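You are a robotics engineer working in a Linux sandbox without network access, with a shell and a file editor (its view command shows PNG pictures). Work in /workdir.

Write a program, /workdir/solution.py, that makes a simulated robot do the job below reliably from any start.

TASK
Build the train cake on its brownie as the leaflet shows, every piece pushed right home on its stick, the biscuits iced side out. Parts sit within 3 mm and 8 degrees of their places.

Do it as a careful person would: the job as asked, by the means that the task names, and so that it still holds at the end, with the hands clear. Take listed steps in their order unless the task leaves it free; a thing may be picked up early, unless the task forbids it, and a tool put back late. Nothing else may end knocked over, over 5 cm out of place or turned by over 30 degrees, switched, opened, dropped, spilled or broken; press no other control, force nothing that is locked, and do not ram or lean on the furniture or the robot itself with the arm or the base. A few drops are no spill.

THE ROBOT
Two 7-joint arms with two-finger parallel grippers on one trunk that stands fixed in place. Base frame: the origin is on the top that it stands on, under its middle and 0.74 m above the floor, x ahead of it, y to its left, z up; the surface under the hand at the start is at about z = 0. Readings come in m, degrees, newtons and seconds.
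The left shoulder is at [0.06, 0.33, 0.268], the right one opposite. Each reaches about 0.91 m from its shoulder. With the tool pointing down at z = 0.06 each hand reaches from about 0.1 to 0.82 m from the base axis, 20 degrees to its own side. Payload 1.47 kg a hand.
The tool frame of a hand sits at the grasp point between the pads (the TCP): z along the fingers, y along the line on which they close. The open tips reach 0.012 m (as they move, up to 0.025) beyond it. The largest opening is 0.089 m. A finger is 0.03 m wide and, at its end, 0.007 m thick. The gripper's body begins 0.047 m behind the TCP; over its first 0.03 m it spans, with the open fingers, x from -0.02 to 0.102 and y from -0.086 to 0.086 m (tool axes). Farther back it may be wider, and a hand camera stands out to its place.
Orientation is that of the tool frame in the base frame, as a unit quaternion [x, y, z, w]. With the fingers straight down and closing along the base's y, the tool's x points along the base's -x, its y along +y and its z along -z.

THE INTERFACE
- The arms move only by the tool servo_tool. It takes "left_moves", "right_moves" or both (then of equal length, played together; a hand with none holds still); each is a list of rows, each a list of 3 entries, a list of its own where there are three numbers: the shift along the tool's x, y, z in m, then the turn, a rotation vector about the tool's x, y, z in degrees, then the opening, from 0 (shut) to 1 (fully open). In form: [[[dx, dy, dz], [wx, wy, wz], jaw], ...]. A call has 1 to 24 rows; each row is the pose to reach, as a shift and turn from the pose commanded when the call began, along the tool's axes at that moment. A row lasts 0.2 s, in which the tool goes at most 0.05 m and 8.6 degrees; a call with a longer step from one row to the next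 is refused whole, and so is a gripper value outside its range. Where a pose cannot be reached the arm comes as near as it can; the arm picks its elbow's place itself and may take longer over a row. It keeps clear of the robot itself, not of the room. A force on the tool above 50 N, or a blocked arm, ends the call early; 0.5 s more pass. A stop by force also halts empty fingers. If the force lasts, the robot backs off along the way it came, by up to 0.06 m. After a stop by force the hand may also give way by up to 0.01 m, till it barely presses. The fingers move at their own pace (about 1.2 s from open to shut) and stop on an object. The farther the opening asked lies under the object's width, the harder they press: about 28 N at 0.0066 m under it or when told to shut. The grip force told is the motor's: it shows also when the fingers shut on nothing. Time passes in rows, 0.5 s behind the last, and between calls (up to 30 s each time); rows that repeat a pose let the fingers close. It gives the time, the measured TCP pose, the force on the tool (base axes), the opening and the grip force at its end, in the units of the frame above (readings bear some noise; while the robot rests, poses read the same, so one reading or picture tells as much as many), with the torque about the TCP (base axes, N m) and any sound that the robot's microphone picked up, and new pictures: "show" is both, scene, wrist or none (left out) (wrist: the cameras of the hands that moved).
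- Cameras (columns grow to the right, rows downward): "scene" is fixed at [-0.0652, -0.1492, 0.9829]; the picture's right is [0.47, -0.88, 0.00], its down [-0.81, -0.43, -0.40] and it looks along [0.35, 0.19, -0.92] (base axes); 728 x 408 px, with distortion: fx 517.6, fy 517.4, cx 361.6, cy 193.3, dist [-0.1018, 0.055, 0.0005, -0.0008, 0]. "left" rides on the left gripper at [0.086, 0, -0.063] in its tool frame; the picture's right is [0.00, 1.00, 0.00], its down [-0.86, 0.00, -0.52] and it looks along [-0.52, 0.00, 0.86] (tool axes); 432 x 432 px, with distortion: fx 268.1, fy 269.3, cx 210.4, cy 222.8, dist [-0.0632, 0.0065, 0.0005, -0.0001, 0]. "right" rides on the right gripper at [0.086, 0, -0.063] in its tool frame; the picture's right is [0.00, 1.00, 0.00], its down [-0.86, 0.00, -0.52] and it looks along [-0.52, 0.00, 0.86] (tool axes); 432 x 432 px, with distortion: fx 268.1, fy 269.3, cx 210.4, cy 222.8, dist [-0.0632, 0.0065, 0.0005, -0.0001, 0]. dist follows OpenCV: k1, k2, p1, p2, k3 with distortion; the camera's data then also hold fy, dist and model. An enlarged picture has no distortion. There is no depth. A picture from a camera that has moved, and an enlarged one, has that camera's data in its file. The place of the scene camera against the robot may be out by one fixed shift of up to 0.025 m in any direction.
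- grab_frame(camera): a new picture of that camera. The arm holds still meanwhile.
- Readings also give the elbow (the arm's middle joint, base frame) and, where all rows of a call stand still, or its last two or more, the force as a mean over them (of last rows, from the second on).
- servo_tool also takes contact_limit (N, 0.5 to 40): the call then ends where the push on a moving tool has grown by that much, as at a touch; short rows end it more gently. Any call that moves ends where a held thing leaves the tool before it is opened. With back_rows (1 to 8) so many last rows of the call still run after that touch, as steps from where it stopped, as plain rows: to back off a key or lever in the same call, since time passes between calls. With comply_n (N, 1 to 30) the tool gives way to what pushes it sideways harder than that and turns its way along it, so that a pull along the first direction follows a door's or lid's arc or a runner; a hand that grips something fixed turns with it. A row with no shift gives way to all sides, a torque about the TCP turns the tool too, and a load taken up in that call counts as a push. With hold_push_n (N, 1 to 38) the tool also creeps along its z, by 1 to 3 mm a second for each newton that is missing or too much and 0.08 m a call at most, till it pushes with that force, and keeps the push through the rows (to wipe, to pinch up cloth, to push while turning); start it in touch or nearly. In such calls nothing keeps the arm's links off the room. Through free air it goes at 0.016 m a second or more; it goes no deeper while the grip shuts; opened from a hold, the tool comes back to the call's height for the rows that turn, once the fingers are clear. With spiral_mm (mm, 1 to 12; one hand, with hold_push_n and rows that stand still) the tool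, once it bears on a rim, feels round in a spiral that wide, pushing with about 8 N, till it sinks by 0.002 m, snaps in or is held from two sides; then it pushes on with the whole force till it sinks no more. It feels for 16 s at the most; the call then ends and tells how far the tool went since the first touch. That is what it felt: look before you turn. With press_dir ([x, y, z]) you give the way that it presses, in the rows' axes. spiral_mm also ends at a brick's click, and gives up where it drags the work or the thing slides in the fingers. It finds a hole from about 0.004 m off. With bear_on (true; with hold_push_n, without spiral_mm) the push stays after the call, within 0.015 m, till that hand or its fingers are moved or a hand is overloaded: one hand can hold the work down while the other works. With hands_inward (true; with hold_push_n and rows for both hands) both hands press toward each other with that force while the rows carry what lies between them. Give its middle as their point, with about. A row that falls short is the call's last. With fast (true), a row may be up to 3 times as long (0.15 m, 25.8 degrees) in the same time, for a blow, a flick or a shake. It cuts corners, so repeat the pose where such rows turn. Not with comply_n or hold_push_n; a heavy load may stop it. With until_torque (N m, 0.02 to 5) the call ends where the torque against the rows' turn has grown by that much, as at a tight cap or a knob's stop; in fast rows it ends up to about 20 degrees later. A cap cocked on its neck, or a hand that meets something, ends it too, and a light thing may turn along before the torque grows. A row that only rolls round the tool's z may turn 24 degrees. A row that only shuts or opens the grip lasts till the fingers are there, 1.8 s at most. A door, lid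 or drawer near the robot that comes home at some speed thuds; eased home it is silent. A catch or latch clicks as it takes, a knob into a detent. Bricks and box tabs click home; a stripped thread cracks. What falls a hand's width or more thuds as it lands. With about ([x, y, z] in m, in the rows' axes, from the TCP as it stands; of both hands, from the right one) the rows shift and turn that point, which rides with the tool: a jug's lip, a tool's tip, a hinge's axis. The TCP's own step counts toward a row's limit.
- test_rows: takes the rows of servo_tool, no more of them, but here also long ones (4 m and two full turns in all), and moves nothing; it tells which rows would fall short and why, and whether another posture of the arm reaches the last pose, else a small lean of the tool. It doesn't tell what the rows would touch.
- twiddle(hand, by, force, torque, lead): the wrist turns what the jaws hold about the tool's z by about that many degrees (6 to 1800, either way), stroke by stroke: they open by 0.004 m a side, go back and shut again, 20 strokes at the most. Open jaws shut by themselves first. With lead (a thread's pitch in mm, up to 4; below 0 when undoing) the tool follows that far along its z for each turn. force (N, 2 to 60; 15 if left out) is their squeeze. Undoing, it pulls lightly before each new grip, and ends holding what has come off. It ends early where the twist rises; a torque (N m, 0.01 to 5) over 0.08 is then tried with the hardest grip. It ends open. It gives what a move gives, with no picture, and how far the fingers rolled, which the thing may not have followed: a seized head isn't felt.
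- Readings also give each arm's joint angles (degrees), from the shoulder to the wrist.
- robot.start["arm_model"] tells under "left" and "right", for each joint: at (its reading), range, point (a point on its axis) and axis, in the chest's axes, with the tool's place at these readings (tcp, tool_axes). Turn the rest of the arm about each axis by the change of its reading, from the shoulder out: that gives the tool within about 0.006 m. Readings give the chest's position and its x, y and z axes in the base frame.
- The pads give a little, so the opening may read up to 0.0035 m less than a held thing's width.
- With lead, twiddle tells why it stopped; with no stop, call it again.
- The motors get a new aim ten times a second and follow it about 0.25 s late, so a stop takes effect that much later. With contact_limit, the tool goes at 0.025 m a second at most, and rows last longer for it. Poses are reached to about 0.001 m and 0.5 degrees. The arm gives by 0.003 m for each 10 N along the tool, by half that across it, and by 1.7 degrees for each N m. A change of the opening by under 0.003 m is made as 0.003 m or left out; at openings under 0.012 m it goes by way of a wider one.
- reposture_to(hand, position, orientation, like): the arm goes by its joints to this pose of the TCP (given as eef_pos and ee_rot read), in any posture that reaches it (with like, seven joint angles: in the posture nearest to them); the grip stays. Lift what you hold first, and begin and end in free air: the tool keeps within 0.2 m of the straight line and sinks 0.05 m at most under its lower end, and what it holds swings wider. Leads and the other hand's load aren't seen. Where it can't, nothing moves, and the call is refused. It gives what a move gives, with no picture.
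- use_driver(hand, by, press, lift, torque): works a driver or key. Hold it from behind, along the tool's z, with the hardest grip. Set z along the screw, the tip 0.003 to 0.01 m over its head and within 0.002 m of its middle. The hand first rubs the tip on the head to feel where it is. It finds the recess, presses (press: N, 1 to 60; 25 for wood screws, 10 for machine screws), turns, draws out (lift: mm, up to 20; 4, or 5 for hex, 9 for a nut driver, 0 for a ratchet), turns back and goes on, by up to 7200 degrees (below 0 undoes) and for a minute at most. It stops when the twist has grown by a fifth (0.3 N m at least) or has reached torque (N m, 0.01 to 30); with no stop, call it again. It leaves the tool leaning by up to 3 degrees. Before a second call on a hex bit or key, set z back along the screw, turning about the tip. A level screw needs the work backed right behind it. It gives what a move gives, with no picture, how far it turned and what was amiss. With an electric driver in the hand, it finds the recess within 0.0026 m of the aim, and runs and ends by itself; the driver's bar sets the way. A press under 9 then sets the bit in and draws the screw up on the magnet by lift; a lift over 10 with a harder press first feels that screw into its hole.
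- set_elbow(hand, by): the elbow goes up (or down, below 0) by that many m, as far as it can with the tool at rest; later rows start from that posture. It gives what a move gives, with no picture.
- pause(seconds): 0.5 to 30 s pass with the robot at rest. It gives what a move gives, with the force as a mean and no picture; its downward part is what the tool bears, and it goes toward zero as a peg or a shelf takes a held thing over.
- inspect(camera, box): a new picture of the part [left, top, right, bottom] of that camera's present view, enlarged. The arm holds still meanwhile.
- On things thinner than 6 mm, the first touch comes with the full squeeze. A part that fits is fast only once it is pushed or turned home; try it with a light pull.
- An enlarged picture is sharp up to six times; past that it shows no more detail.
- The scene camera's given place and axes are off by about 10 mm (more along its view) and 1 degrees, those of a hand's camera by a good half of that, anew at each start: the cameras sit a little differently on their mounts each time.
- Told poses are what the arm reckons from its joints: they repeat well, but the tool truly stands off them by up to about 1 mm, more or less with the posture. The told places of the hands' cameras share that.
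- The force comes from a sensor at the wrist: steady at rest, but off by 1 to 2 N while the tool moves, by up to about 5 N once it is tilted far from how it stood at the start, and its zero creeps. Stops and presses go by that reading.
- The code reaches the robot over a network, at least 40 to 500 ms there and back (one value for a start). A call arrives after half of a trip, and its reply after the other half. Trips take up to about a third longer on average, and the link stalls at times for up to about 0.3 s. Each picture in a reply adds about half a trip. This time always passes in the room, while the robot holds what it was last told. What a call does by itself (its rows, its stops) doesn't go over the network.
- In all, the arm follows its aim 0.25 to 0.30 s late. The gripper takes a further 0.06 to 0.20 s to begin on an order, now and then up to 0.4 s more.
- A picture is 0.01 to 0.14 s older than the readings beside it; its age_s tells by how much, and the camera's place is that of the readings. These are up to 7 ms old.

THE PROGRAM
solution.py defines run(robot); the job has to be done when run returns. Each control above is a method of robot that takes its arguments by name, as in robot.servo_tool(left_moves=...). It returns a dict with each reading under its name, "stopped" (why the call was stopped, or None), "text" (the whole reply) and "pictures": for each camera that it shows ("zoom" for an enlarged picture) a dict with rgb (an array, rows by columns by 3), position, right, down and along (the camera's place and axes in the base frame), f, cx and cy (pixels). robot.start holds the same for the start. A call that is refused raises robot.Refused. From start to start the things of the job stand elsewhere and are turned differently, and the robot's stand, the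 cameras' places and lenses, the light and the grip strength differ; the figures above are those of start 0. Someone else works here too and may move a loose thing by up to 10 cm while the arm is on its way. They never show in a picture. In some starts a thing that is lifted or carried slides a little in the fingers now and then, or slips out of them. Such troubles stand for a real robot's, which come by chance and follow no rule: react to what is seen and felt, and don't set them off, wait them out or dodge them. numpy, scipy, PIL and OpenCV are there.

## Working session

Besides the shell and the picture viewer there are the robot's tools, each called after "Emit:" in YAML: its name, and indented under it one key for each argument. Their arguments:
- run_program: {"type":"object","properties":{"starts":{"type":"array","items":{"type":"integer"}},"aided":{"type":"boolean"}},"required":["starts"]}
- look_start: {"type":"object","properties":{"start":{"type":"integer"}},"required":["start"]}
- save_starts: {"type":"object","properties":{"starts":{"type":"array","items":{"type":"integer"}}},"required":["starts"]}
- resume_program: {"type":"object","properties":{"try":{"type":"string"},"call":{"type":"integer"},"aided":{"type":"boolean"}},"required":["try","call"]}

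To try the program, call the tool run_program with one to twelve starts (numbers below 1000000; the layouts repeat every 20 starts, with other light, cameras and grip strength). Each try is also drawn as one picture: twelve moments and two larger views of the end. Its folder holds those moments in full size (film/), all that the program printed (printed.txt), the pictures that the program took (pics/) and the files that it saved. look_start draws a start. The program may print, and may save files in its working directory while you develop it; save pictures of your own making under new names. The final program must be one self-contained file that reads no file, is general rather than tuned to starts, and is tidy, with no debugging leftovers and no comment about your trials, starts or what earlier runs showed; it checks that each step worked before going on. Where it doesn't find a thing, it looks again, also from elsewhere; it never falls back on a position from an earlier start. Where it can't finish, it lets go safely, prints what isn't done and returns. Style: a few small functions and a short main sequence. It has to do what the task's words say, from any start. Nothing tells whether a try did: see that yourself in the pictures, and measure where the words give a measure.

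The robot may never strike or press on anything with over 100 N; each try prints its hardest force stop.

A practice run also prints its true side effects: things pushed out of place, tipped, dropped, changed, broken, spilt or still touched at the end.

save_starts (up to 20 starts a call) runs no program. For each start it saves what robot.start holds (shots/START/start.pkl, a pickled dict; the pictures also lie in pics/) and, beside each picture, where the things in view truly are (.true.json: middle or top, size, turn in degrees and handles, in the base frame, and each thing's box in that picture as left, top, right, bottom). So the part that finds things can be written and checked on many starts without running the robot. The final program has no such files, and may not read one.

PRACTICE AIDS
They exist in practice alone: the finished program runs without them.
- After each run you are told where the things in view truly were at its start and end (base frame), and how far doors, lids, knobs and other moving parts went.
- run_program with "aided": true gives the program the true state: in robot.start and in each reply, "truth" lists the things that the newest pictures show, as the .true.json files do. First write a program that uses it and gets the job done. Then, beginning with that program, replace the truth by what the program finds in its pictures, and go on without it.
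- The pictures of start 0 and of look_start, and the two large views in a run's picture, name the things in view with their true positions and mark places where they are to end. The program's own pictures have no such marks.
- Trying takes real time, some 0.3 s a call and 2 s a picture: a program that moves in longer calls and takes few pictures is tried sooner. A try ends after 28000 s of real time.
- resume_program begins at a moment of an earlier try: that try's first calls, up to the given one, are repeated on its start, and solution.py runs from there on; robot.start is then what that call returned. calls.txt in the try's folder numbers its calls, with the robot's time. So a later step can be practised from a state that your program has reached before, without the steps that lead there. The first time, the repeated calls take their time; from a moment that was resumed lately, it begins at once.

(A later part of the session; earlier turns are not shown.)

```bash
cd /workdir; cat src/c_vision.py src/d_arm.py
```

```text
# ---------------------------------------------------------------- seeing

# Hue, its half width, and the ranges of saturation and value.
PAINTS = {'white': (0, 190, -1, 0.1, 0.28, 9), 'dark': (0, 190, -1, 9, -1, 0.33), 'hole': (0, 190, -1, 9, -1, 0.33),
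          'brown': (355, 33, 0.045, 9, -1, 0.68), 'blue': (215, 14, 0.14, 9, 0.1, 9), 'tan': (33, 7.5, 0.11, 9, 0.07, 9),
          'green': (128, 28, 0.14, 9, 0.08, 9), 'yellow': (54, 16, 0.12, 9, 0.2, 9), 'red': (0, 11, 0.17, 9, 0.15, 9),
          'pink': (338, 22, 0.06, 0.38, 0.42, 9), 'orange': (23.5, 6.5, 0.16, 9, 0.35, 9),
          'wafer': (34, 6, 0.2, 9, 0.07, 9), 'glass': (205, 25, 0.04, 0.45, 0.25, 9), 'pale': (0, 190, -1, 0.4, -1, 9)}


def hues(tones):
    return cv2.cvtColor(np.maximum((tones / 16) ** 2 - 6, 0.5) / 255, cv2.COLOR_RGB2HSV)


def has_paint(hsv, paint):
    """How well colours agree with a paint, from 0 to 1."""
    hue, width, s0, s1, v0, v1 = PAINTS[paint]
    h, s, v = np.moveaxis(hsv, -1, 0)
    margins = [(width - abs((h - hue + 180) % 360 - 180)) / (2 + width / 4),
               (s - s0) * 16, (s1 - s) * 12, (v - v0) * 10, (v1 - v) * 10]
    return np.prod([np.clip(margin + 0.5, 0, 1) for margin in margins], axis=0)


def white_balance(picture):
    """Channel gains that make the commonest colour, that of the table and the boards, grey."""
    rgb = cv2.blur(picture['rgb'][:280], (5, 5)).reshape(-1, 3).astype(float) + 1
    shares = (rgb / rgb.mean(1, keepdims=True))[(rgb.mean(1) > 70) & (rgb.max(1) < 245)]
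    return 1 / np.median(shares, axis=0)


def camera_pose(picture):
    axes = np.array([picture['right'], picture['down'], picture['along']]).T
    return pose(picture['position'], Rotation.from_matrix(axes).as_matrix())


def sample(image, uv):
    rows = uv.reshape(len(uv), -1, 2).astype(np.float32)
    found = cv2.remap(image, rows, None, cv2.INTER_LINEAR, borderMode=cv2.BORDER_REPLICATE)
    return found.reshape(uv.shape[:-1] + image.shape[2:])


class View:
    """A picture of a hand camera, freed of distortion and colour cast, with the hand that stands in it."""

    def __init__(self, picture, eye, balance, hand):
        rgb, self.f, self.middle = picture['rgb'], picture['f'], np.array([picture['cx'], picture['cy']]) - 0.5
        if 'dist' in picture:
            K = np.array([[self.f, 0, self.middle[0]], [0, self.f, self.middle[1]], [0, 0, 1]])
            told = K + np.diag([0, picture['fy'] - self.f, 0])
            rgb = cv2.undistort(rgb, told, np.array(picture['dist']), None, K)
        self.tone = cv2.GaussianBlur(np.sqrt(rgb * balance + 6, dtype=np.float32) * 16, (0, 0), 0.7)
        self.told, self.hand, self.masks = camera_pose(picture), hand, {}
        self.T = self.told @ eye

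    @property
    def eye(self):
        return self.T[:3, 3]

    def project(self, points):
        seen = apply(inv(self.T), points)
        return self.middle + self.f * seen[..., :2] / np.maximum(seen[..., 2:], MM)

    def painted(self, paint, uv):
        """How well the picture agrees with a paint at these pixels, from 0 to 1."""
        if paint not in self.masks:
            self.masks[paint] = (255 * has_paint(hues(self.tone), paint)).astype(np.uint8)
        return sample(self.masks[paint], uv) / 255

    def frames(self, uv):
        return ((uv > 4) & (uv < np.array(self.tone.shape[1::-1]) - 5)).all(-1)

    def shows(self, points, others):
        """Which points lie in the picture, hidden neither by the hand nor by the other things."""
        shown = self.frames(self.project(points))
        for thing in [*self.hand, *others]:
            rays, toward = points - self.eye, thing.centre - self.eye
            near = shown & (toward @ toward - (unit(rays) @ toward) ** 2 < thing.shape.radius ** 2)
            if near.any():
                shown[near] = thing.cast(self.eye, rays[near])[0] > 0.995
        return shown


def visible_edges(thing, view, others):
    """The thing's edge points that a view shows, their directions, and the paints on either side."""
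    points, tangents = thing.shape.outline(apply(inv(thing.T), view.eye))
    points, tangents = apply(thing.T, points), tangents @ thing.T[:3, :3].T
    sideways = np.cross(unit(points - view.eye), tangents)
    keep = view.shows(points, others) & (np.linalg.norm(sideways, axis=1) > 0.3)
    points, tangents, sideways = points[keep], tangents[keep], unit(sideways[keep]) * 0.4 * MM
    (near, left), (far, right) = [thing.cast(view.eye, unit(points + s - view.eye)) for s in (-sideways, sideways)]
    keep = np.maximum(near, far) > np.linalg.norm(points - view.eye, axis=1) - 1.2 * MM
    keep &= (left != right) | (not thing.shape.smooth)
    return points[keep], tangents[keep], left[keep], right[keep]


def match_edges(view, points, tangents, left, right, reach):
    """Looks across each edge point for the step between its paints. Gives directions, offsets (px) and weights."""
    uv = view.project(points)
    along = unit(view.project(points + 1e-4 * tangents) - uv)
    normal = along[:, ::-1] * [-1, 1]
    span = max(2, reach * view.f / np.median(np.linalg.norm(points - view.eye, axis=1)))
    steps = np.arange(-int(2 * span) - 6, int(2 * span) + 7) / 2
    lines = uv[:, None] + steps[:, None] * normal[:, None]
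    tones = sum(sample(view.tone, lines + k * along[:, None]) for k in (-1.5, 0, 1.5)) / 3
    hsv, agree = hues(tones), np.zeros((len(uv), len(steps) - 8))
    for paint in {*left, *right} - {''}:
        i = (left == paint) | (right == paint)
        mask, on_left, on_right = has_paint(hsv[i], paint), (left[i] == paint)[:, None], (right[i] == paint)[:, None]
        before, after = mask[:, :-8], mask[:, 8:]
        agree[i] += (1 * on_left - on_right) * (before - after) + 0.3 * before * after * (on_left & on_right | (paint == 'pale'))
    agree = np.clip(agree, -0.12, 1) + 0.15
    slope = np.linalg.norm(tones[:, 4:-2] - tones[:, 2:-4], axis=2)
    a, b, c, steps = slope[:, :-2], slope[:, 1:-1], slope[:, 2:], steps[4:-4]
    merit = np.minimum(b, 25) * agree * ((b >= a) & (b > c)) * np.exp(-0.6 * (steps / span) ** 2)
    best = np.arange(len(uv)), merit.argmax(1)
    offset = steps[best[1]] + 0.25 * (a - c)[best] / np.minimum((a - 2 * b + c)[best], -1e-6)
    weight = np.clip((b[best] - 2) / 8, 0, 1) * (merit[best] > 0) * agree[best]
    return normal, np.where(weight > 0, offset, 0), weight


def edge_misses(thing, view, others, reach):
    """For each edge point: how it moves with the thing and with the camera, its miss (m), weight and agreement."""
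    points, *edges = visible_edges(thing, view, others)
    if len(points) < 5:
        return np.zeros((0, 15))
    normal, offset, weight = match_edges(view, points, *edges, reach)
    seen = apply(inv(view.T), points)
    miss = offset * seen[:, 2] / view.f
    push = np.c_[normal, -(normal * seen[:, :2]).sum(1) / seen[:, 2]]
    outward = push @ view.T[:3, :3].T
    agrees = (weight > 0.1) & ((abs(miss) < 0.6 * MM) | (abs(offset) < 0.7))
    return np.c_[outward, np.cross(points - thing.T[:3, 3], outward), -push, -np.cross(seen, push), miss, weight, agrees]


def fit(thing, views, others, doubt, reaches, axes=np.eye(3), calibrate=False):
    """Moves a thing till its edges lie on those in the views. Gives it and the share of edges that agree.

    doubt holds how far it may be off, in mm along and degrees about the axes; reaches, how far (mm) each round
    looks. With calibrate, the camera's place on its hand is fitted too, and the views are moved with it.
    """
    both, prior, T = np.kron(np.eye(2), axes), np.diag([1e3 if calibrate else 1e16] * 12), thing.T
    prior[:6, :6] = both @ np.diag((doubt * np.repeat([MM, np.pi / 180], 3)) ** -2.0) @ both.T
    for reach in np.array(reaches) * MM:
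        table = np.vstack([np.zeros((0, 15))] + [edge_misses(thing.at(T), view, others, reach) for view in views])
        J, (miss, weight, agrees), x = table[:, :12], table[:, 12:].T, np.zeros(12)
        pull = prior @ np.r_[(thing.T - T)[:3, 3], rotvec(thing.T[:3, :3] @ inv(T[:3, :3])), np.zeros(6)]
        for width in np.array([1.5, 0.8, 0.5, 0.4, 0.4]) * reach:
            trust = weight / (1 + ((miss - J @ x) / width) ** 2) ** 2 / max(0.5 * MM, reach / 3) ** 2
            x = np.linalg.solve(prior + J.T @ (J * trust[:, None]), pull + J.T @ (trust * miss))
        T = pose(T[:3, 3] + x[:3], Rotation.from_rotvec(x[3:6]).as_matrix() @ T[:3, :3])
        for view in views * calibrate:
            view.T = view.T @ pose(x[6:9], Rotation.from_rotvec(x[9:]).as_matrix())
    return thing.at(T), agrees.sum() / max(len(agrees), min(len(thing.points) / 4, 100))


def fan(view, thing, n):
    """A square of n by n rays from the camera that covers a thing."""
    grid, (u, v) = np.linspace(-1.15, 1.15, n) * thing.shape.radius, across(unit(thing.centre - view.eye))
    return (thing.centre - view.eye + grid[:, None, None] * u + grid[:, None] * v).reshape(-1, 3)


def right_way_round(thing, views, others):
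    """How much better the colours suit a thing than the same thing flipped, where the two differ; from -1 to 1."""
    rival, votes = thing.at(thing.T @ thing.kind.flips[-1]), [0] * 8
    for view in views:
        rays = fan(view, thing, 120)
        (depth, paints), (_, rivals) = thing.cast(view.eye, rays), rival.cast(view.eye, rays)
        differ = np.flatnonzero((paints != rivals) & (paints != '') & (rivals != ''))
        points = view.eye + rays[differ] * depth[differ, None]
        shown = view.shows(points, others)
        for pair in set(zip(paints[differ][shown], rivals[differ][shown])):
            uv = view.project(points[shown & (paints[differ] == pair[0]) & (rivals[differ] == pair[1])])
            votes.extend(view.painted(pair[0], uv) - view.painted(pair[1], uv))
    return np.mean(votes)


def roll_by_holes(T, view):
    """The boiler's pose, rolled till its top holes lie on the dark spots in a view, and how dark these are."""
    t = 2 * np.pi * spaced(12, 1)
    rings = MM * np.array([[[x, 0, 25.8] + r * (np.cos(t) * EX + np.sin(t) * EY) for x in (27, -27)] for r in (1.8, 4.8)])
    rolls = np.linspace(-25, 25, 101)
    tones = [sample(view.tone, view.project(apply(T @ turn(EX, roll), rings)))[..., 1] for roll in rolls]
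    contrasts = np.array([np.mean(1 - hole.mean(1) / np.median(rim, 1)) for hole, rim in tones])
    roll = np.average(rolls, weights=np.maximum(contrasts - contrasts.max() + 0.2, 0))
    return T @ turn(EX, roll), contrasts.max()


def likeness(thing, views, others, shifts=np.zeros((1, 3))):
    """How well the views' colours agree with the thing, from -1 to 1, for each shift of it."""
    n = 26 if len(shifts) > 1 else 64
    sums = np.zeros((4, len(shifts)))
    for view in views:
        rays = fan(view, thing, n)
        depth, paints = thing.cast(view.eye, rays)
        on = paints != ''
        near = cv2.dilate(on.reshape(n, n).astype(np.uint8), np.ones((n // 7 | 1,) * 2)).ravel() > 0
        points = view.eye + rays * np.where(on, depth, 1)[:, None]
        shown = near & view.shows(points, others)
        moved = view.project(thing.centre + shifts) - view.project(thing.centre)
        for paint in set(paints[shown]) - {'hole', 'pale'}:
            uv = view.project(points[shown & (paints == paint)]) + moved[:, None]
            weight = view.frames(uv) * (np.mean(paints[on] == paint) ** -0.35 if paint else 1) / n ** 2
            row = 0 if paint else 2
            sums[row] += (weight * view.painted(paint or thing.kind.paint, uv)).sum(1)
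            sums[row + 1] += weight.sum(1)
    return sums[0] / (sums[1] + 0.06) - 0.7 * sums[2] / (sums[3] + 0.01)


def refine(guess, views, others):
    """Fits a resting thing from a rough guess, both ways round. Gives the better and its merit, from 0 to 1."""
    reaches = np.clip(0.45 * min(guess.shape.high - guess.shape.low) / MM, 4, 12) * np.array([1, 1, 0.7, 0.5, 0.3])
    reaches = np.r_[reaches, 1.2, 0.7]
    finds = [fit(guess.at(guess.T @ flip), views, others, (8, 8, 3, 4, 4, 15), reaches) for flip in guess.kind.flips]
    finds = [(thing, np.sqrt(quality * max(0, likeness(thing, views, others)[0]))) for thing, quality in finds]
    finds.sort(key=lambda find: -find[1])
    if len(views) < 5 and finds[0][1] > .3: note('      flips', *[f[1] for f in finds], right_way_round(finds[0][0], views, others))
    close = len(finds) > 1 and finds[1][1] > 0.8 * finds[0][1]
    return finds[1 if close and right_way_round(finds[0][0], views, others) < 0 else 0]


def seeds(kind, rest, views, others, middle, span):
    """The places, within span of the middle, where the views agree best on the kind's paint."""
    centre = apply(rest, kind.heart)
    step = kind.shape.radius / 6
    x, y = np.meshgrid(*[np.arange(m - s, m + s, step) for m, s in zip(middle, span)])
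    points = np.c_[x.ravel(), y.ravel(), np.full(x.size, centre[2])]
    painted, seen = np.zeros((2, x.size))
    for view in views:
        uv = view.project(points.reshape(x.shape + (3,)))
        shown = view.shows(points, [])
        painted, seen = painted + shown * view.painted(kind.paint, uv).ravel(), seen + shown
    share = painted / (seen + 0.7)
    for thing in others:
        share[share > 0.1] *= thing.distance(points[share > 0.1]) > 3 * MM
    share = cv2.GaussianBlur(share.reshape(x.shape), (0, 0), 2.2)
    peaks = np.flatnonzero((share == cv2.dilate(share, np.ones((7, 7)))) & (share > 0.08))
    return points[peaks[np.argsort(-share.flat[peaks])[:12]]]


def facing(views, point, count):
    """The views that show a point best."""
    framing = [view for view in views if view.shows(point[None], [])[0]]
    return sorted(framing, key=lambda view: np.linalg.norm(view.eye - point))[:count]


def likeliest(guess, views, yaws, step):
    """The turn and shift of a guess that suits the views' colours best, and its likeness."""
    shifts, tries = np.array(list(itertools.product(range(-4, 5), range(-4, 5), [0]))) * step, []
    for yaw in yaws:
        turned = guess.at(pose(guess.heart) @ turn(EZ, yaw) @ pose(-guess.heart) @ guess.T)
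        likes = likeness(turned, views, [], shifts)
        tries.append((turned.at(pose(shifts[likes.argmax()]) @ turned.T), likes.max()))
    return max(tries, key=lambda guess: guess[1])


def search(kind, views, others, middle=(0.38, 0), span=(0.28, 0.58), enough=0.53):
    """Looks for a kind of thing in its ways of resting, till a find has enough merit. Gives the best and its merit.

    A later, less usual way of resting has to suit the views clearly better than an earlier one.
    """
    best = None, 0
    for rest in kind.rests:
        rival = 1.12 * best[1]
        guesses, yaws = [], range(0, 360, 360 if kind.round and abs(rest[2, 2]) > 0.99 else 20)
        for seed in seeds(kind, rest, views, others, middle, span):
            guess, near = Thing(kind.shape, pose(seed - apply(rest, kind.heart)) @ rest, kind), facing(views, seed, 5)
            guess, _ = likeliest(guess, near, yaws, kind.shape.radius / 7)
            guesses.append(likeliest(guess, near, (-10, -5, 0, 5, 10), kind.shape.radius / 25))
        guesses = [guess for guess, like in sorted(guesses, key=lambda guess: -guess[1])
                   if like > 0.2 and not guess.overlaps(others)]
        for guess in guesses[:4]:
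            thing, merit = refine(guess, facing(views, guess.centre, 8), others)
            merit *= np.interp(abs(thing.heart - guess.heart)[2] / MM, (6, 14), (1, 0.7))
            if merit > max(best[1], rival) and not thing.overlaps(others):
                best = thing, merit
        if best[1] > enough:
            break
    return best


def search_brownie(views, others):
    """Looks for the brownie by the outline of its blue track. Gives the best find and its merit."""
    corner, step, finds = np.array([0.05, -0.5, 0.012]), 2 * MM, [(None, 0)]
    points = corner + step * np.stack(np.meshgrid(range(300), range(500), [0]), -1)[:, :, 0]
    for view in views:
        uv = view.project(points)
        blue = (view.painted('blue', uv) * view.frames(uv) > 0.5).astype(np.uint8)
        blue = cv2.morphologyEx(blue, cv2.MORPH_CLOSE, np.ones((9, 9)))
        for contour in cv2.findContours(blue, cv2.RETR_EXTERNAL, cv2.CHAIN_APPROX_SIMPLE)[0]:
            middle, sides, angle = cv2.minAreaRect(contour)
            if abs(np.sort(sides) * step - (0.149, 0.238)).max() < 0.03:
                T = pose(np.r_[corner[:2] + np.array(middle) * step, 0]) @ turn(EZ, angle + 90 * np.argmax(sides))
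                finds.append(refine(Thing(CHASSIS.shape, T, CHASSIS), views, others))
    return max(finds, key=lambda find: find[1])


def find_board(wheel, views, others):
    """The board in whose holder a large wheel stands."""
    x, y, _ = -wheel.T[:3, 2]
    T = pose(wheel.T[:3, 3] * [1, 1, 0]) @ turn(EZ, np.degrees(np.arctan2(y, x))) @ shift(80, 0, 0)
    views = facing(views, T[:3, 3], 8)
    finds = [fit(Thing(board_shape(side), T), views, others, (5, 5, 1, 0.3, 0.3, 4), (8, 6, 4, 3, 2, 1)) for side in (1, -1)]
    board, quality = max(finds, key=lambda find: find[1])
    return board.at(upright(board.T)), quality


# ---------------------------------------------------------------- the arms

class Trouble(Exception):
    """A step did not go as planned."""


class Moved(Trouble):
    """A thing is no longer where it was seen."""


def hand_pose(position, azimuth, tilt=0):
    """Fingers down, the camera on the side of the azimuth, the hand leaning toward it by tilt."""
    return pose(position) @ turn(EZ, azimuth) @ turn(EY, tilt) @ turn(EX, 180)


def between(A, B, step):
    """Poses on the straight way from A to B, close enough together to be rows."""
    distance, degrees = apart(A, B)
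    n = int(max(distance / step, degrees / 8)) + 1
    spin = rotvec(A[:3, :3].T @ B[:3, :3])
    return [pose(A[:3, 3] + (B - A)[:3, 3] * t, A[:3, :3] @ Rotation.from_rotvec(spin * t).as_matrix())
            for t in np.arange(1, n + 1) / n]


class Arm:
    """One arm with its camera. It may carry a load: a thing, held at a pose in the tool's frame."""

    def __init__(self, robot, side):
        self.robot, self.side, self.read = robot, side, robot.start
        self.column = np.array(robot.start['arm_model'][side]['point'][0]) * [1, 1, 0]
        self.sign = np.sign(self.column[1])
        self.aim, self.jaw = self.T, float(self.get('opening'))
        self.lens = robot.start['pictures'][side]
        self.mount = pose(CAMERA, (inv(self.T) @ camera_pose(self.lens))[:3, :3])
        self.eye, self.balance, self.biases = np.eye(4), None, []
        self.load, self.held, self.width, self.refused = None, None, None, []
        self.parking = hand_pose(self.column + [0.15, self.sign * 0.32, 0.3], self.sign * 60)

    def call(self, control, **arguments):
        try:
            return getattr(self.robot, control)(**arguments)
        except self.robot.Refused as refusal:
            raise Trouble(str(refusal))

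    def get(self, name):
        return np.array(self.read[f'{self.side}_{name}'])

    @property
    def T(self):
        return pose(self.get('eef_pos'), Rotation.from_quat(self.get('ee_rot')).as_matrix())

    def gripping(self):
        """Whether the fingers press on something. A light grip may not show in every reading."""
        for _ in range(4):
            if self.get('grasp_force') > 0.6:
                return True
            self.rest()
        return False

    def steady_grip(self):
        """Waits till the fingers stand still, and gives their mean force then."""
        readings = []
        while len(readings) < 12 and (len(readings) < 4 or np.ptp(readings[-4:], axis=0)[0] > 0.5 * MM):
            self.rest()
            readings.append((self.get('opening'), self.get('grasp_force')))
        note('  grip', self.jaw * 1e3, *['%.1f/%.1f' % (a * 1e3, b) for a, b in readings])
        return np.mean(readings[-4:], axis=0)[1]

    def bulk(self):
        """Points on the hand and its load in the tool's frame, with their margins."""
        points, margins = hand_points(self.jaw)
        if self.load is None:
            return points, margins
        extra = self.load.at(self.held).points[::4]
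        return np.r_[points, extra], np.r_[margins, np.full(len(extra), MM)]

    def strain(self, poses):
        """A rough measure of how awkward each tool pose is for this arm; infinite where it is of no use."""
        x, z, position = poses[..., :3, 0], poses[..., :3, 2], poses[..., :3, 3]
        lean = np.degrees(np.arccos(np.clip(-z[..., 2], -1, 1)))
        out = (position - 0.247 * z - self.column)[..., :2]
        side = (x + x[..., 2:] * (z - EZ) / (1.001 - z[..., 2:]))[..., :2]
        roll = np.degrees(np.arccos(np.clip((unit(side) * unit(out)).sum(-1), -1, 1)))
        out = np.linalg.norm(out, axis=-1)
        strain = (lean / 25) ** 2 + (roll / 125) ** 6 + (np.maximum(0.21 - out, 0) / 0.019) ** 2 + (out / 0.6) ** 4
        berth = np.linalg.norm((position - self.column * [1, -1, 1])[..., :2], axis=-1)
        strain += (np.maximum(0.27 - berth, 0) / 0.025) ** 2
        useless = (lean > 72) | (roll > 165) | (out < 0.17) | (out > 0.72) | (berth < 0.2)
        for T in self.refused:
            useless |= (np.linalg.norm(position - T[:3, 3], axis=-1) < 0.025) & (x @ T[:3, 0] + z @ T[:3, 2] > 1.985)
        return np.where(useless, np.inf, strain)

    def bearing(self, position):
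        x, y, _ = position - self.column
        return turn(EZ, np.degrees(np.arctan2(y, x)))

    def wrist(self, T):
        """The tool's lean and roll as seen from the arm's column; the last joint ends at a half turn of roll."""
        axes = (self.bearing(T[:3, 3]).T @ T)[:3, :3]
        lean = unit(np.cross(-EZ, axes[:, 2])) * np.arccos(np.clip(-axes[2, 2], -1, 1))
        x, y, _ = Rotation.from_rotvec(-lean).apply(axes[:, 0])
        return np.append(lean, np.degrees(np.arctan2(y, x)))

    def route(self, A, B, height):
        """Up from A, across at that height, keeping off the arm's own column, and down to B."""
        ends = np.array([np.r_[T[:2, 3] - self.column[:2], max(T[2, 3], height), self.wrist(T)] for T in (A, B)])
        nearest = min(0.3, *np.hypot(ends[:, 0], ends[:, 1]))
        way = []
        for q in np.linspace(*ends, 7):
            q[:2] *= max(1, nearest / np.hypot(*q[:2]))
            lean = pose(0, Rotation.from_rotvec(q[3:6]).as_matrix())
            way.append(pose(self.column + q[:3]) @ self.bearing(self.column + q[:3]) @ lean @ hand_pose(0, q[6]))
        return way + [B]

    def rows(self, way):
        rows, last = [], np.zeros(3)
        for S in inv(self.aim) @ np.array(way):
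            spin = np.degrees(rotvec(S[:3, :3]))
            last = min(spin, spin - 360 * unit(spin), key=lambda same: np.linalg.norm(same - last))
            rows.append([S[:3, 3].tolist(), last.tolist(), min(self.jaw / FULL_OPENING, 1)])
        return {f'{self.side}_moves': rows}

    def reaches(self, way):
        return 'fall short' not in self.call('test_rows', **self.rows(way))['text']

    def send(self, poses, **options):
        self.read = self.call('servo_tool', **self.rows(poses), **options)
        stopped = self.read['stopped'] or (None if within(self.T, poses[-1], 8, 4) else 'the arm fell short')
        self.aim = self.T if stopped else poses[-1]
        if self.load:
            self.load.T = self.T @ self.held
        return stopped

    def move(self, *way, step=None, **options):
        """Goes through the poses and comes to rest. A soft load that only seems to have left is carried on."""
        step = step or (0.025 if self.load else 0.04)
        poses = [T for A, B in zip((self.aim,) + way, way) for T in between(A, B, step)] + [way[-1]] * 2
        for _ in range(len(poses) + 5):
            part, poses = poses[:24], poses[24:]
            stopped = self.send(part, **options)
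            if stopped and 'left the tool' in stopped and (self.load is None or self.gripping()):
                poses = part[np.argmin([np.dot(apart(self.T, T), (400, 1)) for T in part]):] + poses
            elif stopped or not poses:
                break
        if stopped:
            self.refused += [way[-1]] * ('fell short' in stopped)
            raise Trouble(stopped)

    def set_jaw(self, opening):
        self.jaw = min(opening, FULL_OPENING)
        self.send([self.aim])

    def rest(self):
        self.read = self.call('pause', seconds=0.5)

    def look(self, thing=None):
        """A view from the hand's camera; if a thing is given, enlarged round it."""
        if thing is None:
            picture = self.call('grab_frame', camera=self.side)['pictures'][self.side]
        else:
            size, f = self.lens['rgb'].shape[0], self.lens['f']
            x, y, depth = apply(inv(self.T @ self.mount @ self.eye), thing.centre)
            half = int(np.clip(f * (thing.shape.radius + 0.015) / depth, size / 10, size / 2))
            u, v = np.clip([self.lens['cx'] + f * x / depth, self.lens['cy'] + f * y / depth], half, size - half)
            box = [int(u) - half, int(v) - half, int(u) + half, int(v) + half]
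            picture = self.call('inspect', camera=self.side, box=box)['pictures']['zoom']
        if self.balance is None:
            self.balance = white_balance(picture)
        hand = [Thing(hand_shape(float(self.get('opening'))), self.T)]
        if self.load not in (None, thing):
            hand.append(self.load.at(self.load.T))
        self.biases.append(picture['position'] - apply(self.T, CAMERA))  # the camera's told place against the tool's
        picture = dict(picture, position=picture['position'] - np.median(self.biases, axis=0))
        return View(picture, self.eye, self.balance, hand)

    def viewpoint(self, target, azimuth, tilt, distance):
        """The tool pose that shows the target in the part of the picture which the fingers leave free."""
        T = hand_pose(0, azimuth, tilt)
        return pose(target - apply(T @ self.mount, unit(np.array([0, -0.23, 1])) * distance)) @ T
```

```bash
cd /workdir; cat src/e_scene.py src/f_plan.py; cat debug.py
```

```text
# ---------------------------------------------------------------- what stands where

SURE, CLEAR = 0.42, 0.6  # the merits from which a find is believed, and from which no better one is looked for


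def clearance(poses, bulk, things, enough=0.03, fatal=0):
    """How near (m, between fatal and enough) the bulk comes to the table and the things at these tool poses."""
    poses, (points, margins) = np.array(poses), bulk
    points = (points @ poses[:, :3, :3].transpose(0, 2, 1) + poses[:, None, :3, 3]).reshape(-1, 3)
    margins = np.tile(margins, len(poses))
    least, squares = min(enough, (points[:, 2] - margins).min()), (points * points).sum(1)
    for thing in things:
        shape, centre = thing.shape, thing.centre
        near = np.flatnonzero(squares - 2 * points @ centre + centre @ centre < (shape.radius + margins + least) ** 2)
        local = apply(inv(thing.T), points[near])
        inside = (abs(local - shape.centre) - (shape.high - shape.low) / 2).max(1) < margins[near] + least
        if least > fatal and inside.any():
            least = min(least, (shape.distance(local[inside]) - margins[near[inside]]).min())
    return least


class Scene:
    """The two arms and all things on the table. The train is the brownie, followed by the pieces on it."""

    def __init__(self, robot):
        self.arms = [Arm(robot, 'left'), Arm(robot, 'right')]
        self.fixed, self.loose, self.train = [Thing(stand_shape(), LEVEL)], [], []

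    def others(self, *but):
        but += tuple(arm.load for arm in self.arms)
        return [thing for thing in self.train + self.loose + self.fixed if thing not in but]

    def holder(self, piece):
        return next((arm for arm in self.arms if arm.load is piece), None)

    def put(self, thing, T):
        """Notes a thing's place; the brownie takes its pieces along."""
        for piece in self.train[1:] if thing.kind is CHASSIS else []:
            piece.T = T @ inv(thing.T) @ piece.T
        thing.T = T

    def accept(self, thing, found, views):
        """Notes a find. A thing with a front is set the right way round, by the views and by what was known there."""
        T, front = found.T, thing.kind.front
        if front is not None:
            same = (T[:3, :3] @ front) @ (thing.T[:3, :3] @ front) * (apart(T, thing.T)[0] < 15 * MM)
            evidence = min(thing.evidence, 0.35) * same + right_way_round(found, views, self.others(thing))
            note('    evidence', thing.evidence, same, evidence)
            T, thing.evidence = T @ thing.kind.flips[int(evidence < 0)], abs(evidence)
        self.put(thing, T)

    def way(self, arm, T):
        """A way for the hand to a pose, high enough to pass over everything."""
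        bulk = arm.bulk()
        for height in (0.19, 0.22, 0.25, 0.28, 0.31, 0.34, 0.37):
            way = arm.route(arm.aim, T, height)
            lowest = min(apply(pose_, bulk[0])[:, 2].min() for pose_ in way[:-1])
            if lowest > 0.168 and clearance(way[1:-2], bulk, self.fixed[1:]) > 0.02:
                break
        return way

    def make_room(self, arm=None):
        """Parks all other arms."""
        for other in self.arms:
            if other is not arm and apart(other.aim, other.parking)[0] > 0.05:
                other.move(*self.way(other, other.parking))

    def rise(self, arm):
        """Lifts a hand over everything, slanting outward if the robot's own body is in the way."""
        for x, y in ((0, 0), (70, 0), (0, 70 * arm.sign), (70, 70 * arm.sign)):
            T = shift(x, y, max(0, 200 - arm.aim[2, 3] / MM)) @ arm.aim
            clear = x == y == 0 or clearance(between(arm.aim, T, 0.02), arm.bulk(), self.others()) > 0
            if clear and arm.reaches([T]):
                return arm.move(T)

    def reaches(self, arm, *poses):
        self.make_room(arm)
        if arm.reaches(self.way(arm, poses[0]) + list(poses[1:])):
            return True
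        arm.refused.append(poses[-1])
        return False

    def travel(self, arm, T):
        self.make_room(arm)
        arm.move(*self.way(arm, T))

    def glance(self, arm, target, azimuth, tilt, distance):
        """A view of the target from as near to that viewpoint as the arm gets."""
        with contextlib.suppress(Trouble):
            self.travel(arm, arm.viewpoint(np.array(target), arm.sign * azimuth, tilt, distance))
        return arm.look()

    def circle(self, target, distance, count, thing=None):
        """Brings a hand to a few viewpoints round the target, well apart, and yields its arm at each."""
        arms = [arm for arm in self.arms if arm.load] or sorted(self.arms, key=lambda arm: -arm.sign * target[1])
        taken, others = [], self.others(thing) if thing else []
        for arm in arms:
            poses = np.array([arm.viewpoint(target, azimuth, tilt, distance)
                              for azimuth in range(0, 360, 20) for tilt in (18, 0)])
            for strain, T in sorted(zip(arm.strain(poses) + [0, 3] * 18, poses), key=lambda option: option[0]):
                eye = (T @ arm.mount)[:3, 3]
                ray = (target - eye)[None]
                if (len(taken) < count and strain < np.inf and all(unit(ray) @ other < 0.72 for other in taken)
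                        and all(other.cast(eye, ray)[0] > 0.93 for other in others)
                        and clearance([T, lifted(T, 0.05)], arm.bulk(), self.others()) > 0.02 and self.reaches(arm, T)):
                    taken.append(unit(ray)[0])
                    self.travel(arm, T)
                    yield arm
            if len(taken) > 1:
                break

    def sweep(self):
        """Views of the whole table."""
        return [arm.look() for y in (0.42, 0.15, -0.15, -0.42) for x in (0.24, 0.45)
                for arm in self.circle(np.array([x, y, 0.02]), 0.37, 2)]

    def calibrate(self, arm):
        """Finds the brownie, and from several views of it how the camera truly sits on the hand."""
        for y in (0, 0.08, -0.08, 0.18, -0.18, 0):
            views = [self.glance(arm, [0.29, y, 0], 0, 5, 0.4)]
            brownie, merit = search_brownie(views, [])
            if merit < SURE:
                continue
            target = brownie.centre * [1, 1, 0.4]
            views += [self.glance(arm, target, *angles, 0.32) for angles in ((-100, 5), (-45, -35), (10, 20), (75, 5))]
            brownie, _ = fit(brownie, views, [], (20, 20, 2, 0.5, 0.5, 10), (10, 8, 6, 4, 3), calibrate=True)
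            brownie = brownie.at(upright(refine(brownie, views, [])[0].T))
            brownie, quality = fit(brownie, views, [], (20, 20, 2, 0.5, 0.5, 10), (3, 2, 1.5, 1, 0.7), calibrate=True)
            note('calibrated', arm.side, quality, brownie, (inv(views[0].told) @ views[0].T)[:3, 3] * 1e3)
            if quality > 0.5:
                arm.eye, self.train = inv(views[0].told) @ views[0].T, [brownie]
                return views
        raise Trouble('the brownie is not to be seen')

    def survey(self, kinds):
        """Finds the brownie, the leaflet, the boards and all pieces."""
        views = []
        for arm in self.arms:
            views += self.calibrate(arm)
            views += [self.glance(arm, [x, arm.sign * y, 0], azimuth, 14, 0.37) for x, y, azimuth in
                      ((0.27, 0.19, 0), (0.38, 0.29, -90), (0.33, 0.36, -15), (0.38, 0.27, 80))]
        leaflet, merit = search(LEAFLET, views, self.others())
        if merit < 0.33:
            views += [self.glance(self.arms[1], [0.48, y, 0.05], -20, -45, 0.4) for y in (0, -0.2)]
            leaflet, merit = search(LEAFLET, views, self.others())
        if merit > 0.33:
            sheet = Thing(leaflet_shape(), leaflet.T)
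            self.fixed.append(fit(sheet, views, self.others(), (10, 10, 2, 1, 1, 5), (12, 8, 5, 3, 2, 1))[0])
        note('leaflet', merit, leaflet)
        swept = False
        for kind in sorted(kinds, key=PLAINEST_FIRST.index):
            piece, merit = search(kind, views, self.others())
            if merit < SURE and not swept:
                views, swept = views + self.sweep(), True
                piece, merit = search(kind, views, self.others())
            note('found', kind.name, merit, piece)
            if piece is None:
                raise Trouble(f'no {kind.name} is to be seen')
            self.accept(piece, piece, facing(views, piece.centre, 8))
            if kind is LARGE:
                board, quality = find_board(piece, views, self.others() + [piece])
                self.fixed += [board] * int(quality > 0.25)
                note('board', quality, board)
            self.loose.append(piece)

    def recheck(self, thing, views):
        """Corrects a thing's place from the views; tells whether it is there."""
        others = self.others(thing)
        found, merit = refine(thing, views, others)
        if merit < CLEAR and thing.kind is not CHASSIS:
            found, merit = max((found, merit), search(thing.kind, views, others, thing.heart[:2], (0.04, 0.04), CLEAR),
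                               key=lambda find: find[1])
        note('  recheck', thing.kind.name, merit, found, thing)
        there = merit > SURE and not found.overlaps([other for other in self.loose if other is not thing])
        if there:
            self.accept(thing, found, views)
        return there

    def locate(self, thing):
        """Looks at a thing from nearby. If it is gone, looks round its last place, then over the whole table.

        Returns wide views of its surroundings.
        """
        phantoms, brownie = [], thing.kind is CHASSIS
        for attempt in range(4):
            pairs = [(arm.look(), arm.look(thing)) for arm in self.circle(thing.centre, 0.33 if brownie else 0.25, 2 + attempt // 2, thing)]
            if self.recheck(thing, [close for _, close in pairs]):
                if thing.kind.front is not None and thing.evidence < 0.2:
                    self.accept(thing, thing, [arm.look(thing) for arm in self.circle(thing.centre, 0.25, 5, thing)])
                return [wide for wide, _ in pairs]
            phantoms += [thing.at(thing.T)] * (attempt > 0)
            others, middle = self.others(thing, *self.train * brownie) + phantoms, thing.centre
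            views = self.sweep() if attempt == 1 else [arm.look() for arm in self.circle(middle, 0.38, 3)]
            found, merit = (search_brownie(views, others) if brownie else search(thing.kind, views, others)
                            if attempt == 1 else search(thing.kind, views, others, middle[:2], (0.18, 0.18)))
            note('  search', thing.kind.name, merit, found)
            if merit > 0.3:
                self.accept(thing, found, views)
        raise Trouble(f'the {thing.kind.name} is not to be seen')

    def confirm(self, thing, view):
        """A thing's place, slightly corrected from one view. Raises Moved if it should show there and doesn't."""
        others = self.others(thing)
        shown = view.shows(thing.points, others)
        if shown.mean() < 0.4 and shown.sum() < 300:
            return thing.T
        found, quality = fit(thing, [view], others, (1.5, 1.5, 1, 1.5, 1.5, 2), (4, 3, 2, 1.2, 0.7))
        note('  confirm', thing.kind.name, quality, found, thing)
        if quality < 0.3 or apart(found.T, thing.T)[0] > 5 * MM:
            dump(view, [found], others)
            raise Moved(f'the {thing.kind.name} has been moved')
        return found.T

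    def locate_with_neighbours(self, piece):
        """Locates a piece, and any thing that should show near it but has been moved."""
        views = self.locate(piece)
        for thing in self.train[:1] + self.loose:
            view = max(views, key=lambda view: view.shows(thing.points[::7], self.others(thing)).mean())
            try:
                if np.linalg.norm(thing.centre - piece.centre) < thing.shape.radius + 0.2:
                    self.confirm(thing, view)
            except Moved:
                self.locate(thing)


# ---------------------------------------------------------------- choosing how to hold a piece

Plan = collections.namedtuple('Plan', 'arm grasp places')


class Stop:
    """Where a piece is taken or left: poses that are equally good, and the straight way out along an axis.

    The fingers open there by gap (mm), and may reach under the piece by so many mm. A piece that is in the hand
    already has its grasp, and is allowed some slack.
    """

    def __init__(self, scene, piece, places, gap, under, axis=EZ, travel=0):
        holder = scene.holder(piece)
        self.arms, self.slack = ([holder], 2 * MM) if holder else (scene.arms, 0)
        self.grasps = [Grasp(inv(holder.held), holder.width, 0)] if holder else piece.kind.grasps
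        self.piece, self.places, self.obstacles = piece, np.array(places), scene.others(piece)
        self.gap, self.axis, self.travel = gap * MM, axis, travel * MM
        self.poses = self.places @ np.array([grasp.T for grasp in self.grasps])[:, None]
        self.crowds = np.full(self.poses.shape[:2], -1.0)
        floors = (self.places[:, 2, :3] @ piece.at(LEVEL).points.T).min(1) - under * MM + self.places[:, 2, 3]
        tips = np.array([[[x, y * grasp.width / MM, finger_reach(grasp.width / MM)] for x in (-15, 15) for y in (-0.5, 0.5)]
                         for grasp in self.grasps]) * MM
        lowest = np.einsum('gpi,gti->gpt', self.poses[..., 2, :3], tips).min(2) + self.poses[..., 2, 3]
        self.crowds[lowest < floors - self.slack] = np.inf

    def path(self, T):
        """The tool's poses: clear of the stick with the piece, clear of the piece without it, and at the place."""
        return pose(self.axis * (self.travel + 5 * MM)) @ T, T @ shift(0, 0, -45), T

    def crowding(self, g, p):
        """A cost for how near the hand comes to other things on its ways in and out; infinite if it touches."""
        out, back, T = self.path(self.poses[g, p])
        width = self.grasps[g].width
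        empty, shut = hand_points(width + self.gap), hand_points(width - 2 * MM * self.piece.kind.soft)
        sliding = [T @ shift(0, 0, -mm) for mm in (9, 18, 30)]
        if not self.slack and clearance([T] + sliding, empty, [self.piece.at(self.places[p])], enough=MM) <= 0:
            return np.inf
        least = np.inf
        for bulk, poses in ((empty, [T]), (shut, [T]), (empty, sliding + [lifted(back, h) for h in (0, 0.04, 0.1)]),
                            (shut, [lifted(out, h) for h in (0, 0.012, 0.03, 0.06, 0.11)])):
            least = min(least, clearance(poses, bulk, self.obstacles, enough=8 * MM, fatal=-self.slack))
            if least < -self.slack:
                return np.inf
        return 3 * np.exp(-least / (1.5 * MM)) + 8 * self.blind(T, self.places[p])

    def blind(self, T, place):
        """Whether other things hide from the camera the hole that a piece's own stick goes into."""
        eye, hole = apply(T, CAMERA), apply(place, self.travel * EZ + np.array([[15, 0, -16], [-15, 0, -16]]) * MM)
        return self.piece.kind.pegged and self.travel > 0 and any(
            thing.cast(eye, hole - eye)[0].min() < 1 for thing in self.obstacles)


def choose(scene, *stops):
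    """The easiest arm and grasp that serve at all stops, with the piece's place at each; None if there is none."""
    arms, grasps_ = stops[0].arms, stops[0].grasps
    base, reached, strains = np.array([grasp.cost for grasp in grasps_]), set(), None
    for _ in range(7000):
        strains = strains or [np.array([arm.strain(stop.poses) for arm in arms]) for stop in stops]
        costs = [strain + np.maximum(stop.crowds, 0) for strain, stop in zip(strains, stops)]
        totals = base + sum(cost.min(2) for cost in costs)
        a, g = np.unravel_index(totals.argmin(), totals.shape)
        if totals[a, g] == np.inf:
            break
        picks = [(stop, cost[a, g].argmin()) for stop, cost in zip(stops, costs)]
        unseen = [(stop, p) for stop, p in picks if stop.crowds[g, p] < 0]
        untried = [(stop, p) for stop, p in picks if (a, g, stop, p) not in reached]
        if unseen:
            stop, p = unseen[-1]
            stop.crowds[g, p] = stop.crowding(g, p)
        elif untried:
            stop, p = untried[-1]
            out, back, T = stop.path(stop.poses[g, p])
            if scene.reaches(arms[a], lifted(out, 0.03), out, back, T):
                reached.add((a, g, stop, p))
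            else:
                note('  refused', arms[a].side, T)
                strains = None
        else:
            note('plan', arms[a].side, totals[a, g], 'grasp', base[g], 'strain', [s[a, g, p] for s, (_, p) in zip(strains, picks)],
                 'crowd', [stop.crowds[g, p] for stop, p in picks], 'checks', _, *[stop.poses[g, p] for stop, p in picks])
            return Plan(arms[a], grasps_[g], [stop.places[p] for stop, p in picks])
    note('no plan', len(stops), _)
    return None


def taking(scene, piece):
    return Stop(scene, piece, piece.kind.alike(piece.T), 11, 0)


def seating(scene, piece, step, short=0):
    """The piece on its stick, so many mm short of its seat."""
    seat = step.base(scene).T @ step.seat @ shift(0, 0, short)
    return Stop(scene, piece, piece.kind.alike(seat), 6, 30, seat[:3, 2], step.travel - short)


def roomy_spots(scene, piece):
    """Three new level spots for a piece, on the boards or the bare table, with much room round them."""
    def room(free):
        return cv2.distanceTransform(np.pad(free, 1).astype(np.uint8), cv2.DIST_L2, 5)[1:-1, 1:-1] * step

    step, eye, spots = 5 * MM, np.array([0.35, 0, 50]), [piece.centre]
    floor = np.stack(np.meshgrid(np.arange(0.2, 0.56, step), np.arange(-0.52, 0.52, step), [0]), -1)[:, :, 0]
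    depths = [thing.cast(eye, floor.reshape(-1, 3) - eye)[0] for thing in scene.others(piece)]
    heights = np.maximum(1 - np.min(depths, axis=0), 0).reshape(floor.shape[:2]) * eye[2]
    floor[..., 2] = (heights > 4 * MM) * 8 * MM
    level = np.maximum(room(heights < 4 * MM), room(abs(heights - 8 * MM) < 3 * MM)) > piece.shape.radius
    clear = np.minimum(room(heights < 11 * MM), 0.08)
    lane = np.where(floor[..., 1] > 0, np.roll(clear, -20, 0), np.roll(clear, 20, 0))  # for a hand that leans outward
    merit = level * (clear + piece.kind.pegged * np.minimum(lane, clear)) - 0.06 * np.linalg.norm(floor - piece.centre, axis=2)
    for _ in range(3):
        merit[np.linalg.norm(floor - spots[-1], axis=2) < 0.05] = -1
        spots.append(floor.reshape(-1, 3)[merit.argmax()])
    return spots[1:]


def laying(scene, piece, rest, yaws):
    """The piece just above a roomy spot, to rest there in that way, at one of the yaws (90 is outward)."""
    rest = pose([0, 0, 6 * MM - piece.at(rest).points[:, 2].min()] - piece.at(rest).centre * [1, 1, 0]) @ rest
    places = [T for spot in roomy_spots(scene, piece) for yaw in yaws
              for T in piece.kind.alike(pose(spot) @ turn(EZ, np.sign(spot[1] + 1e-9) * yaw) @ rest, 180)]
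    return Stop(scene, piece, places, 6, 6)


def choose_laying(scene, piece, *before):
    """A plan that ends with the piece laid down: in its usual way and with its top outward, if it can be."""
    ways = itertools.product(piece.kind.rests, ([90], [60, 120], [-90, -60, -120]))
    return next(filter(None, (choose(scene, *before, laying(scene, piece, *way)) for way in ways)), None)




# ---------------------------------------------------------------- development only
import time as _time, pickle as _pickle
_D = {}
_N = [0]; _T0 = _time.time(); _LOG = open('log.txt', 'w')


def _fmt(x, previous):
    if isinstance(x, Thing):
        if isinstance(previous, Thing):
            return 'd' + _fmt(pose((previous.T - x.T)[:3, 3], previous.T[:3, :3] @ inv(x.T[:3, :3])), None)
        return '@' + _fmt(x.centre * 1e3, None)
    if isinstance(x, np.ndarray) and x.shape == (4, 4):
        if x[2, 2] < -0.2:
            return '<%s az %.0f lean %.0f to %.0f>' % (_fmt(x[:3, 3] * 1e3, None), np.degrees(np.arctan2(x[1, 0], x[0, 0])), np.degrees(np.arccos(min(1, -x[2, 2]))), np.degrees(np.arctan2(-x[1, 2], -x[0, 2])))
        return '<%s %s>' % (_fmt(x[:3, 3] * 1e3, None), _fmt(np.degrees(rotvec(x[:3, :3])), None))
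    if isinstance(x, (np.ndarray, list)) and np.ndim(x): return '[' + ' '.join('%.1f' % v for v in x) + ']'
    if isinstance(x, (float, np.floating, np.ndarray)): return '%.2f' % x
    return str(x)


def note(*items, level=1):
    print('%4.0f' % (_time.time() - _T0), *[_fmt(x, p) for x, p in zip(items, (None,) + items)], file=_LOG, flush=True)


def dump(view, things, others=()):
    im = np.clip((view.tone / 16) ** 2 - 6, 0, 255).astype(np.uint8).copy()
    for t in things:
        for u, v in view.project(visible_edges(t, view, others)[0]):
            cv2.circle(im, (int(u * 16), int(v * 16)), 12, (0, 255, 255), -1, cv2.LINE_AA, 4)
    _N[0] += 1
    tag = lambda t: (t.kind.name if t.kind else None, t.T)
    _D[_N[0]] = dict(told=view.told, T=view.T, f=view.f, hand=(view.hand[0].T, view.hand[0].shape.boxes[0][0][1] * 2), load=[tag(t) for t in view.hand[1:]], things=[tag(t) for t in things], others=[tag(t) for t in others], eye=inv(view.told) @ view.T, balance=view.balance)
    _pickle.dump(_D, open('dumps.pkl', 'wb'))
    cv2.imwrite('d%03d.jpg' % _N[0], im[..., ::-1]); print('     (d%03d)' % _N[0], file=_LOG)
cv2.setNumThreads(1)
try:
    import threadpoolctl; threadpoolctl.threadpool_limits(1)
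except Exception as _e:
    import os as _os; print('threads', _os.environ.get('OMP_NUM_THREADS'), _os.environ.get('OPENBLAS_NUM_THREADS'), file=_LOG)

_init = View.__init__
def _init2(self, picture, eye, balance, hand):
    _init(self, picture, eye, balance, hand); self.balance = balance
View.__init__ = _init2

_run = run
def run(robot):
    try:
        _run(robot)
    except Exception:
        import traceback; print(traceback.format_exc(), file=_LOG, flush=True); print('CRASH, see log')
```

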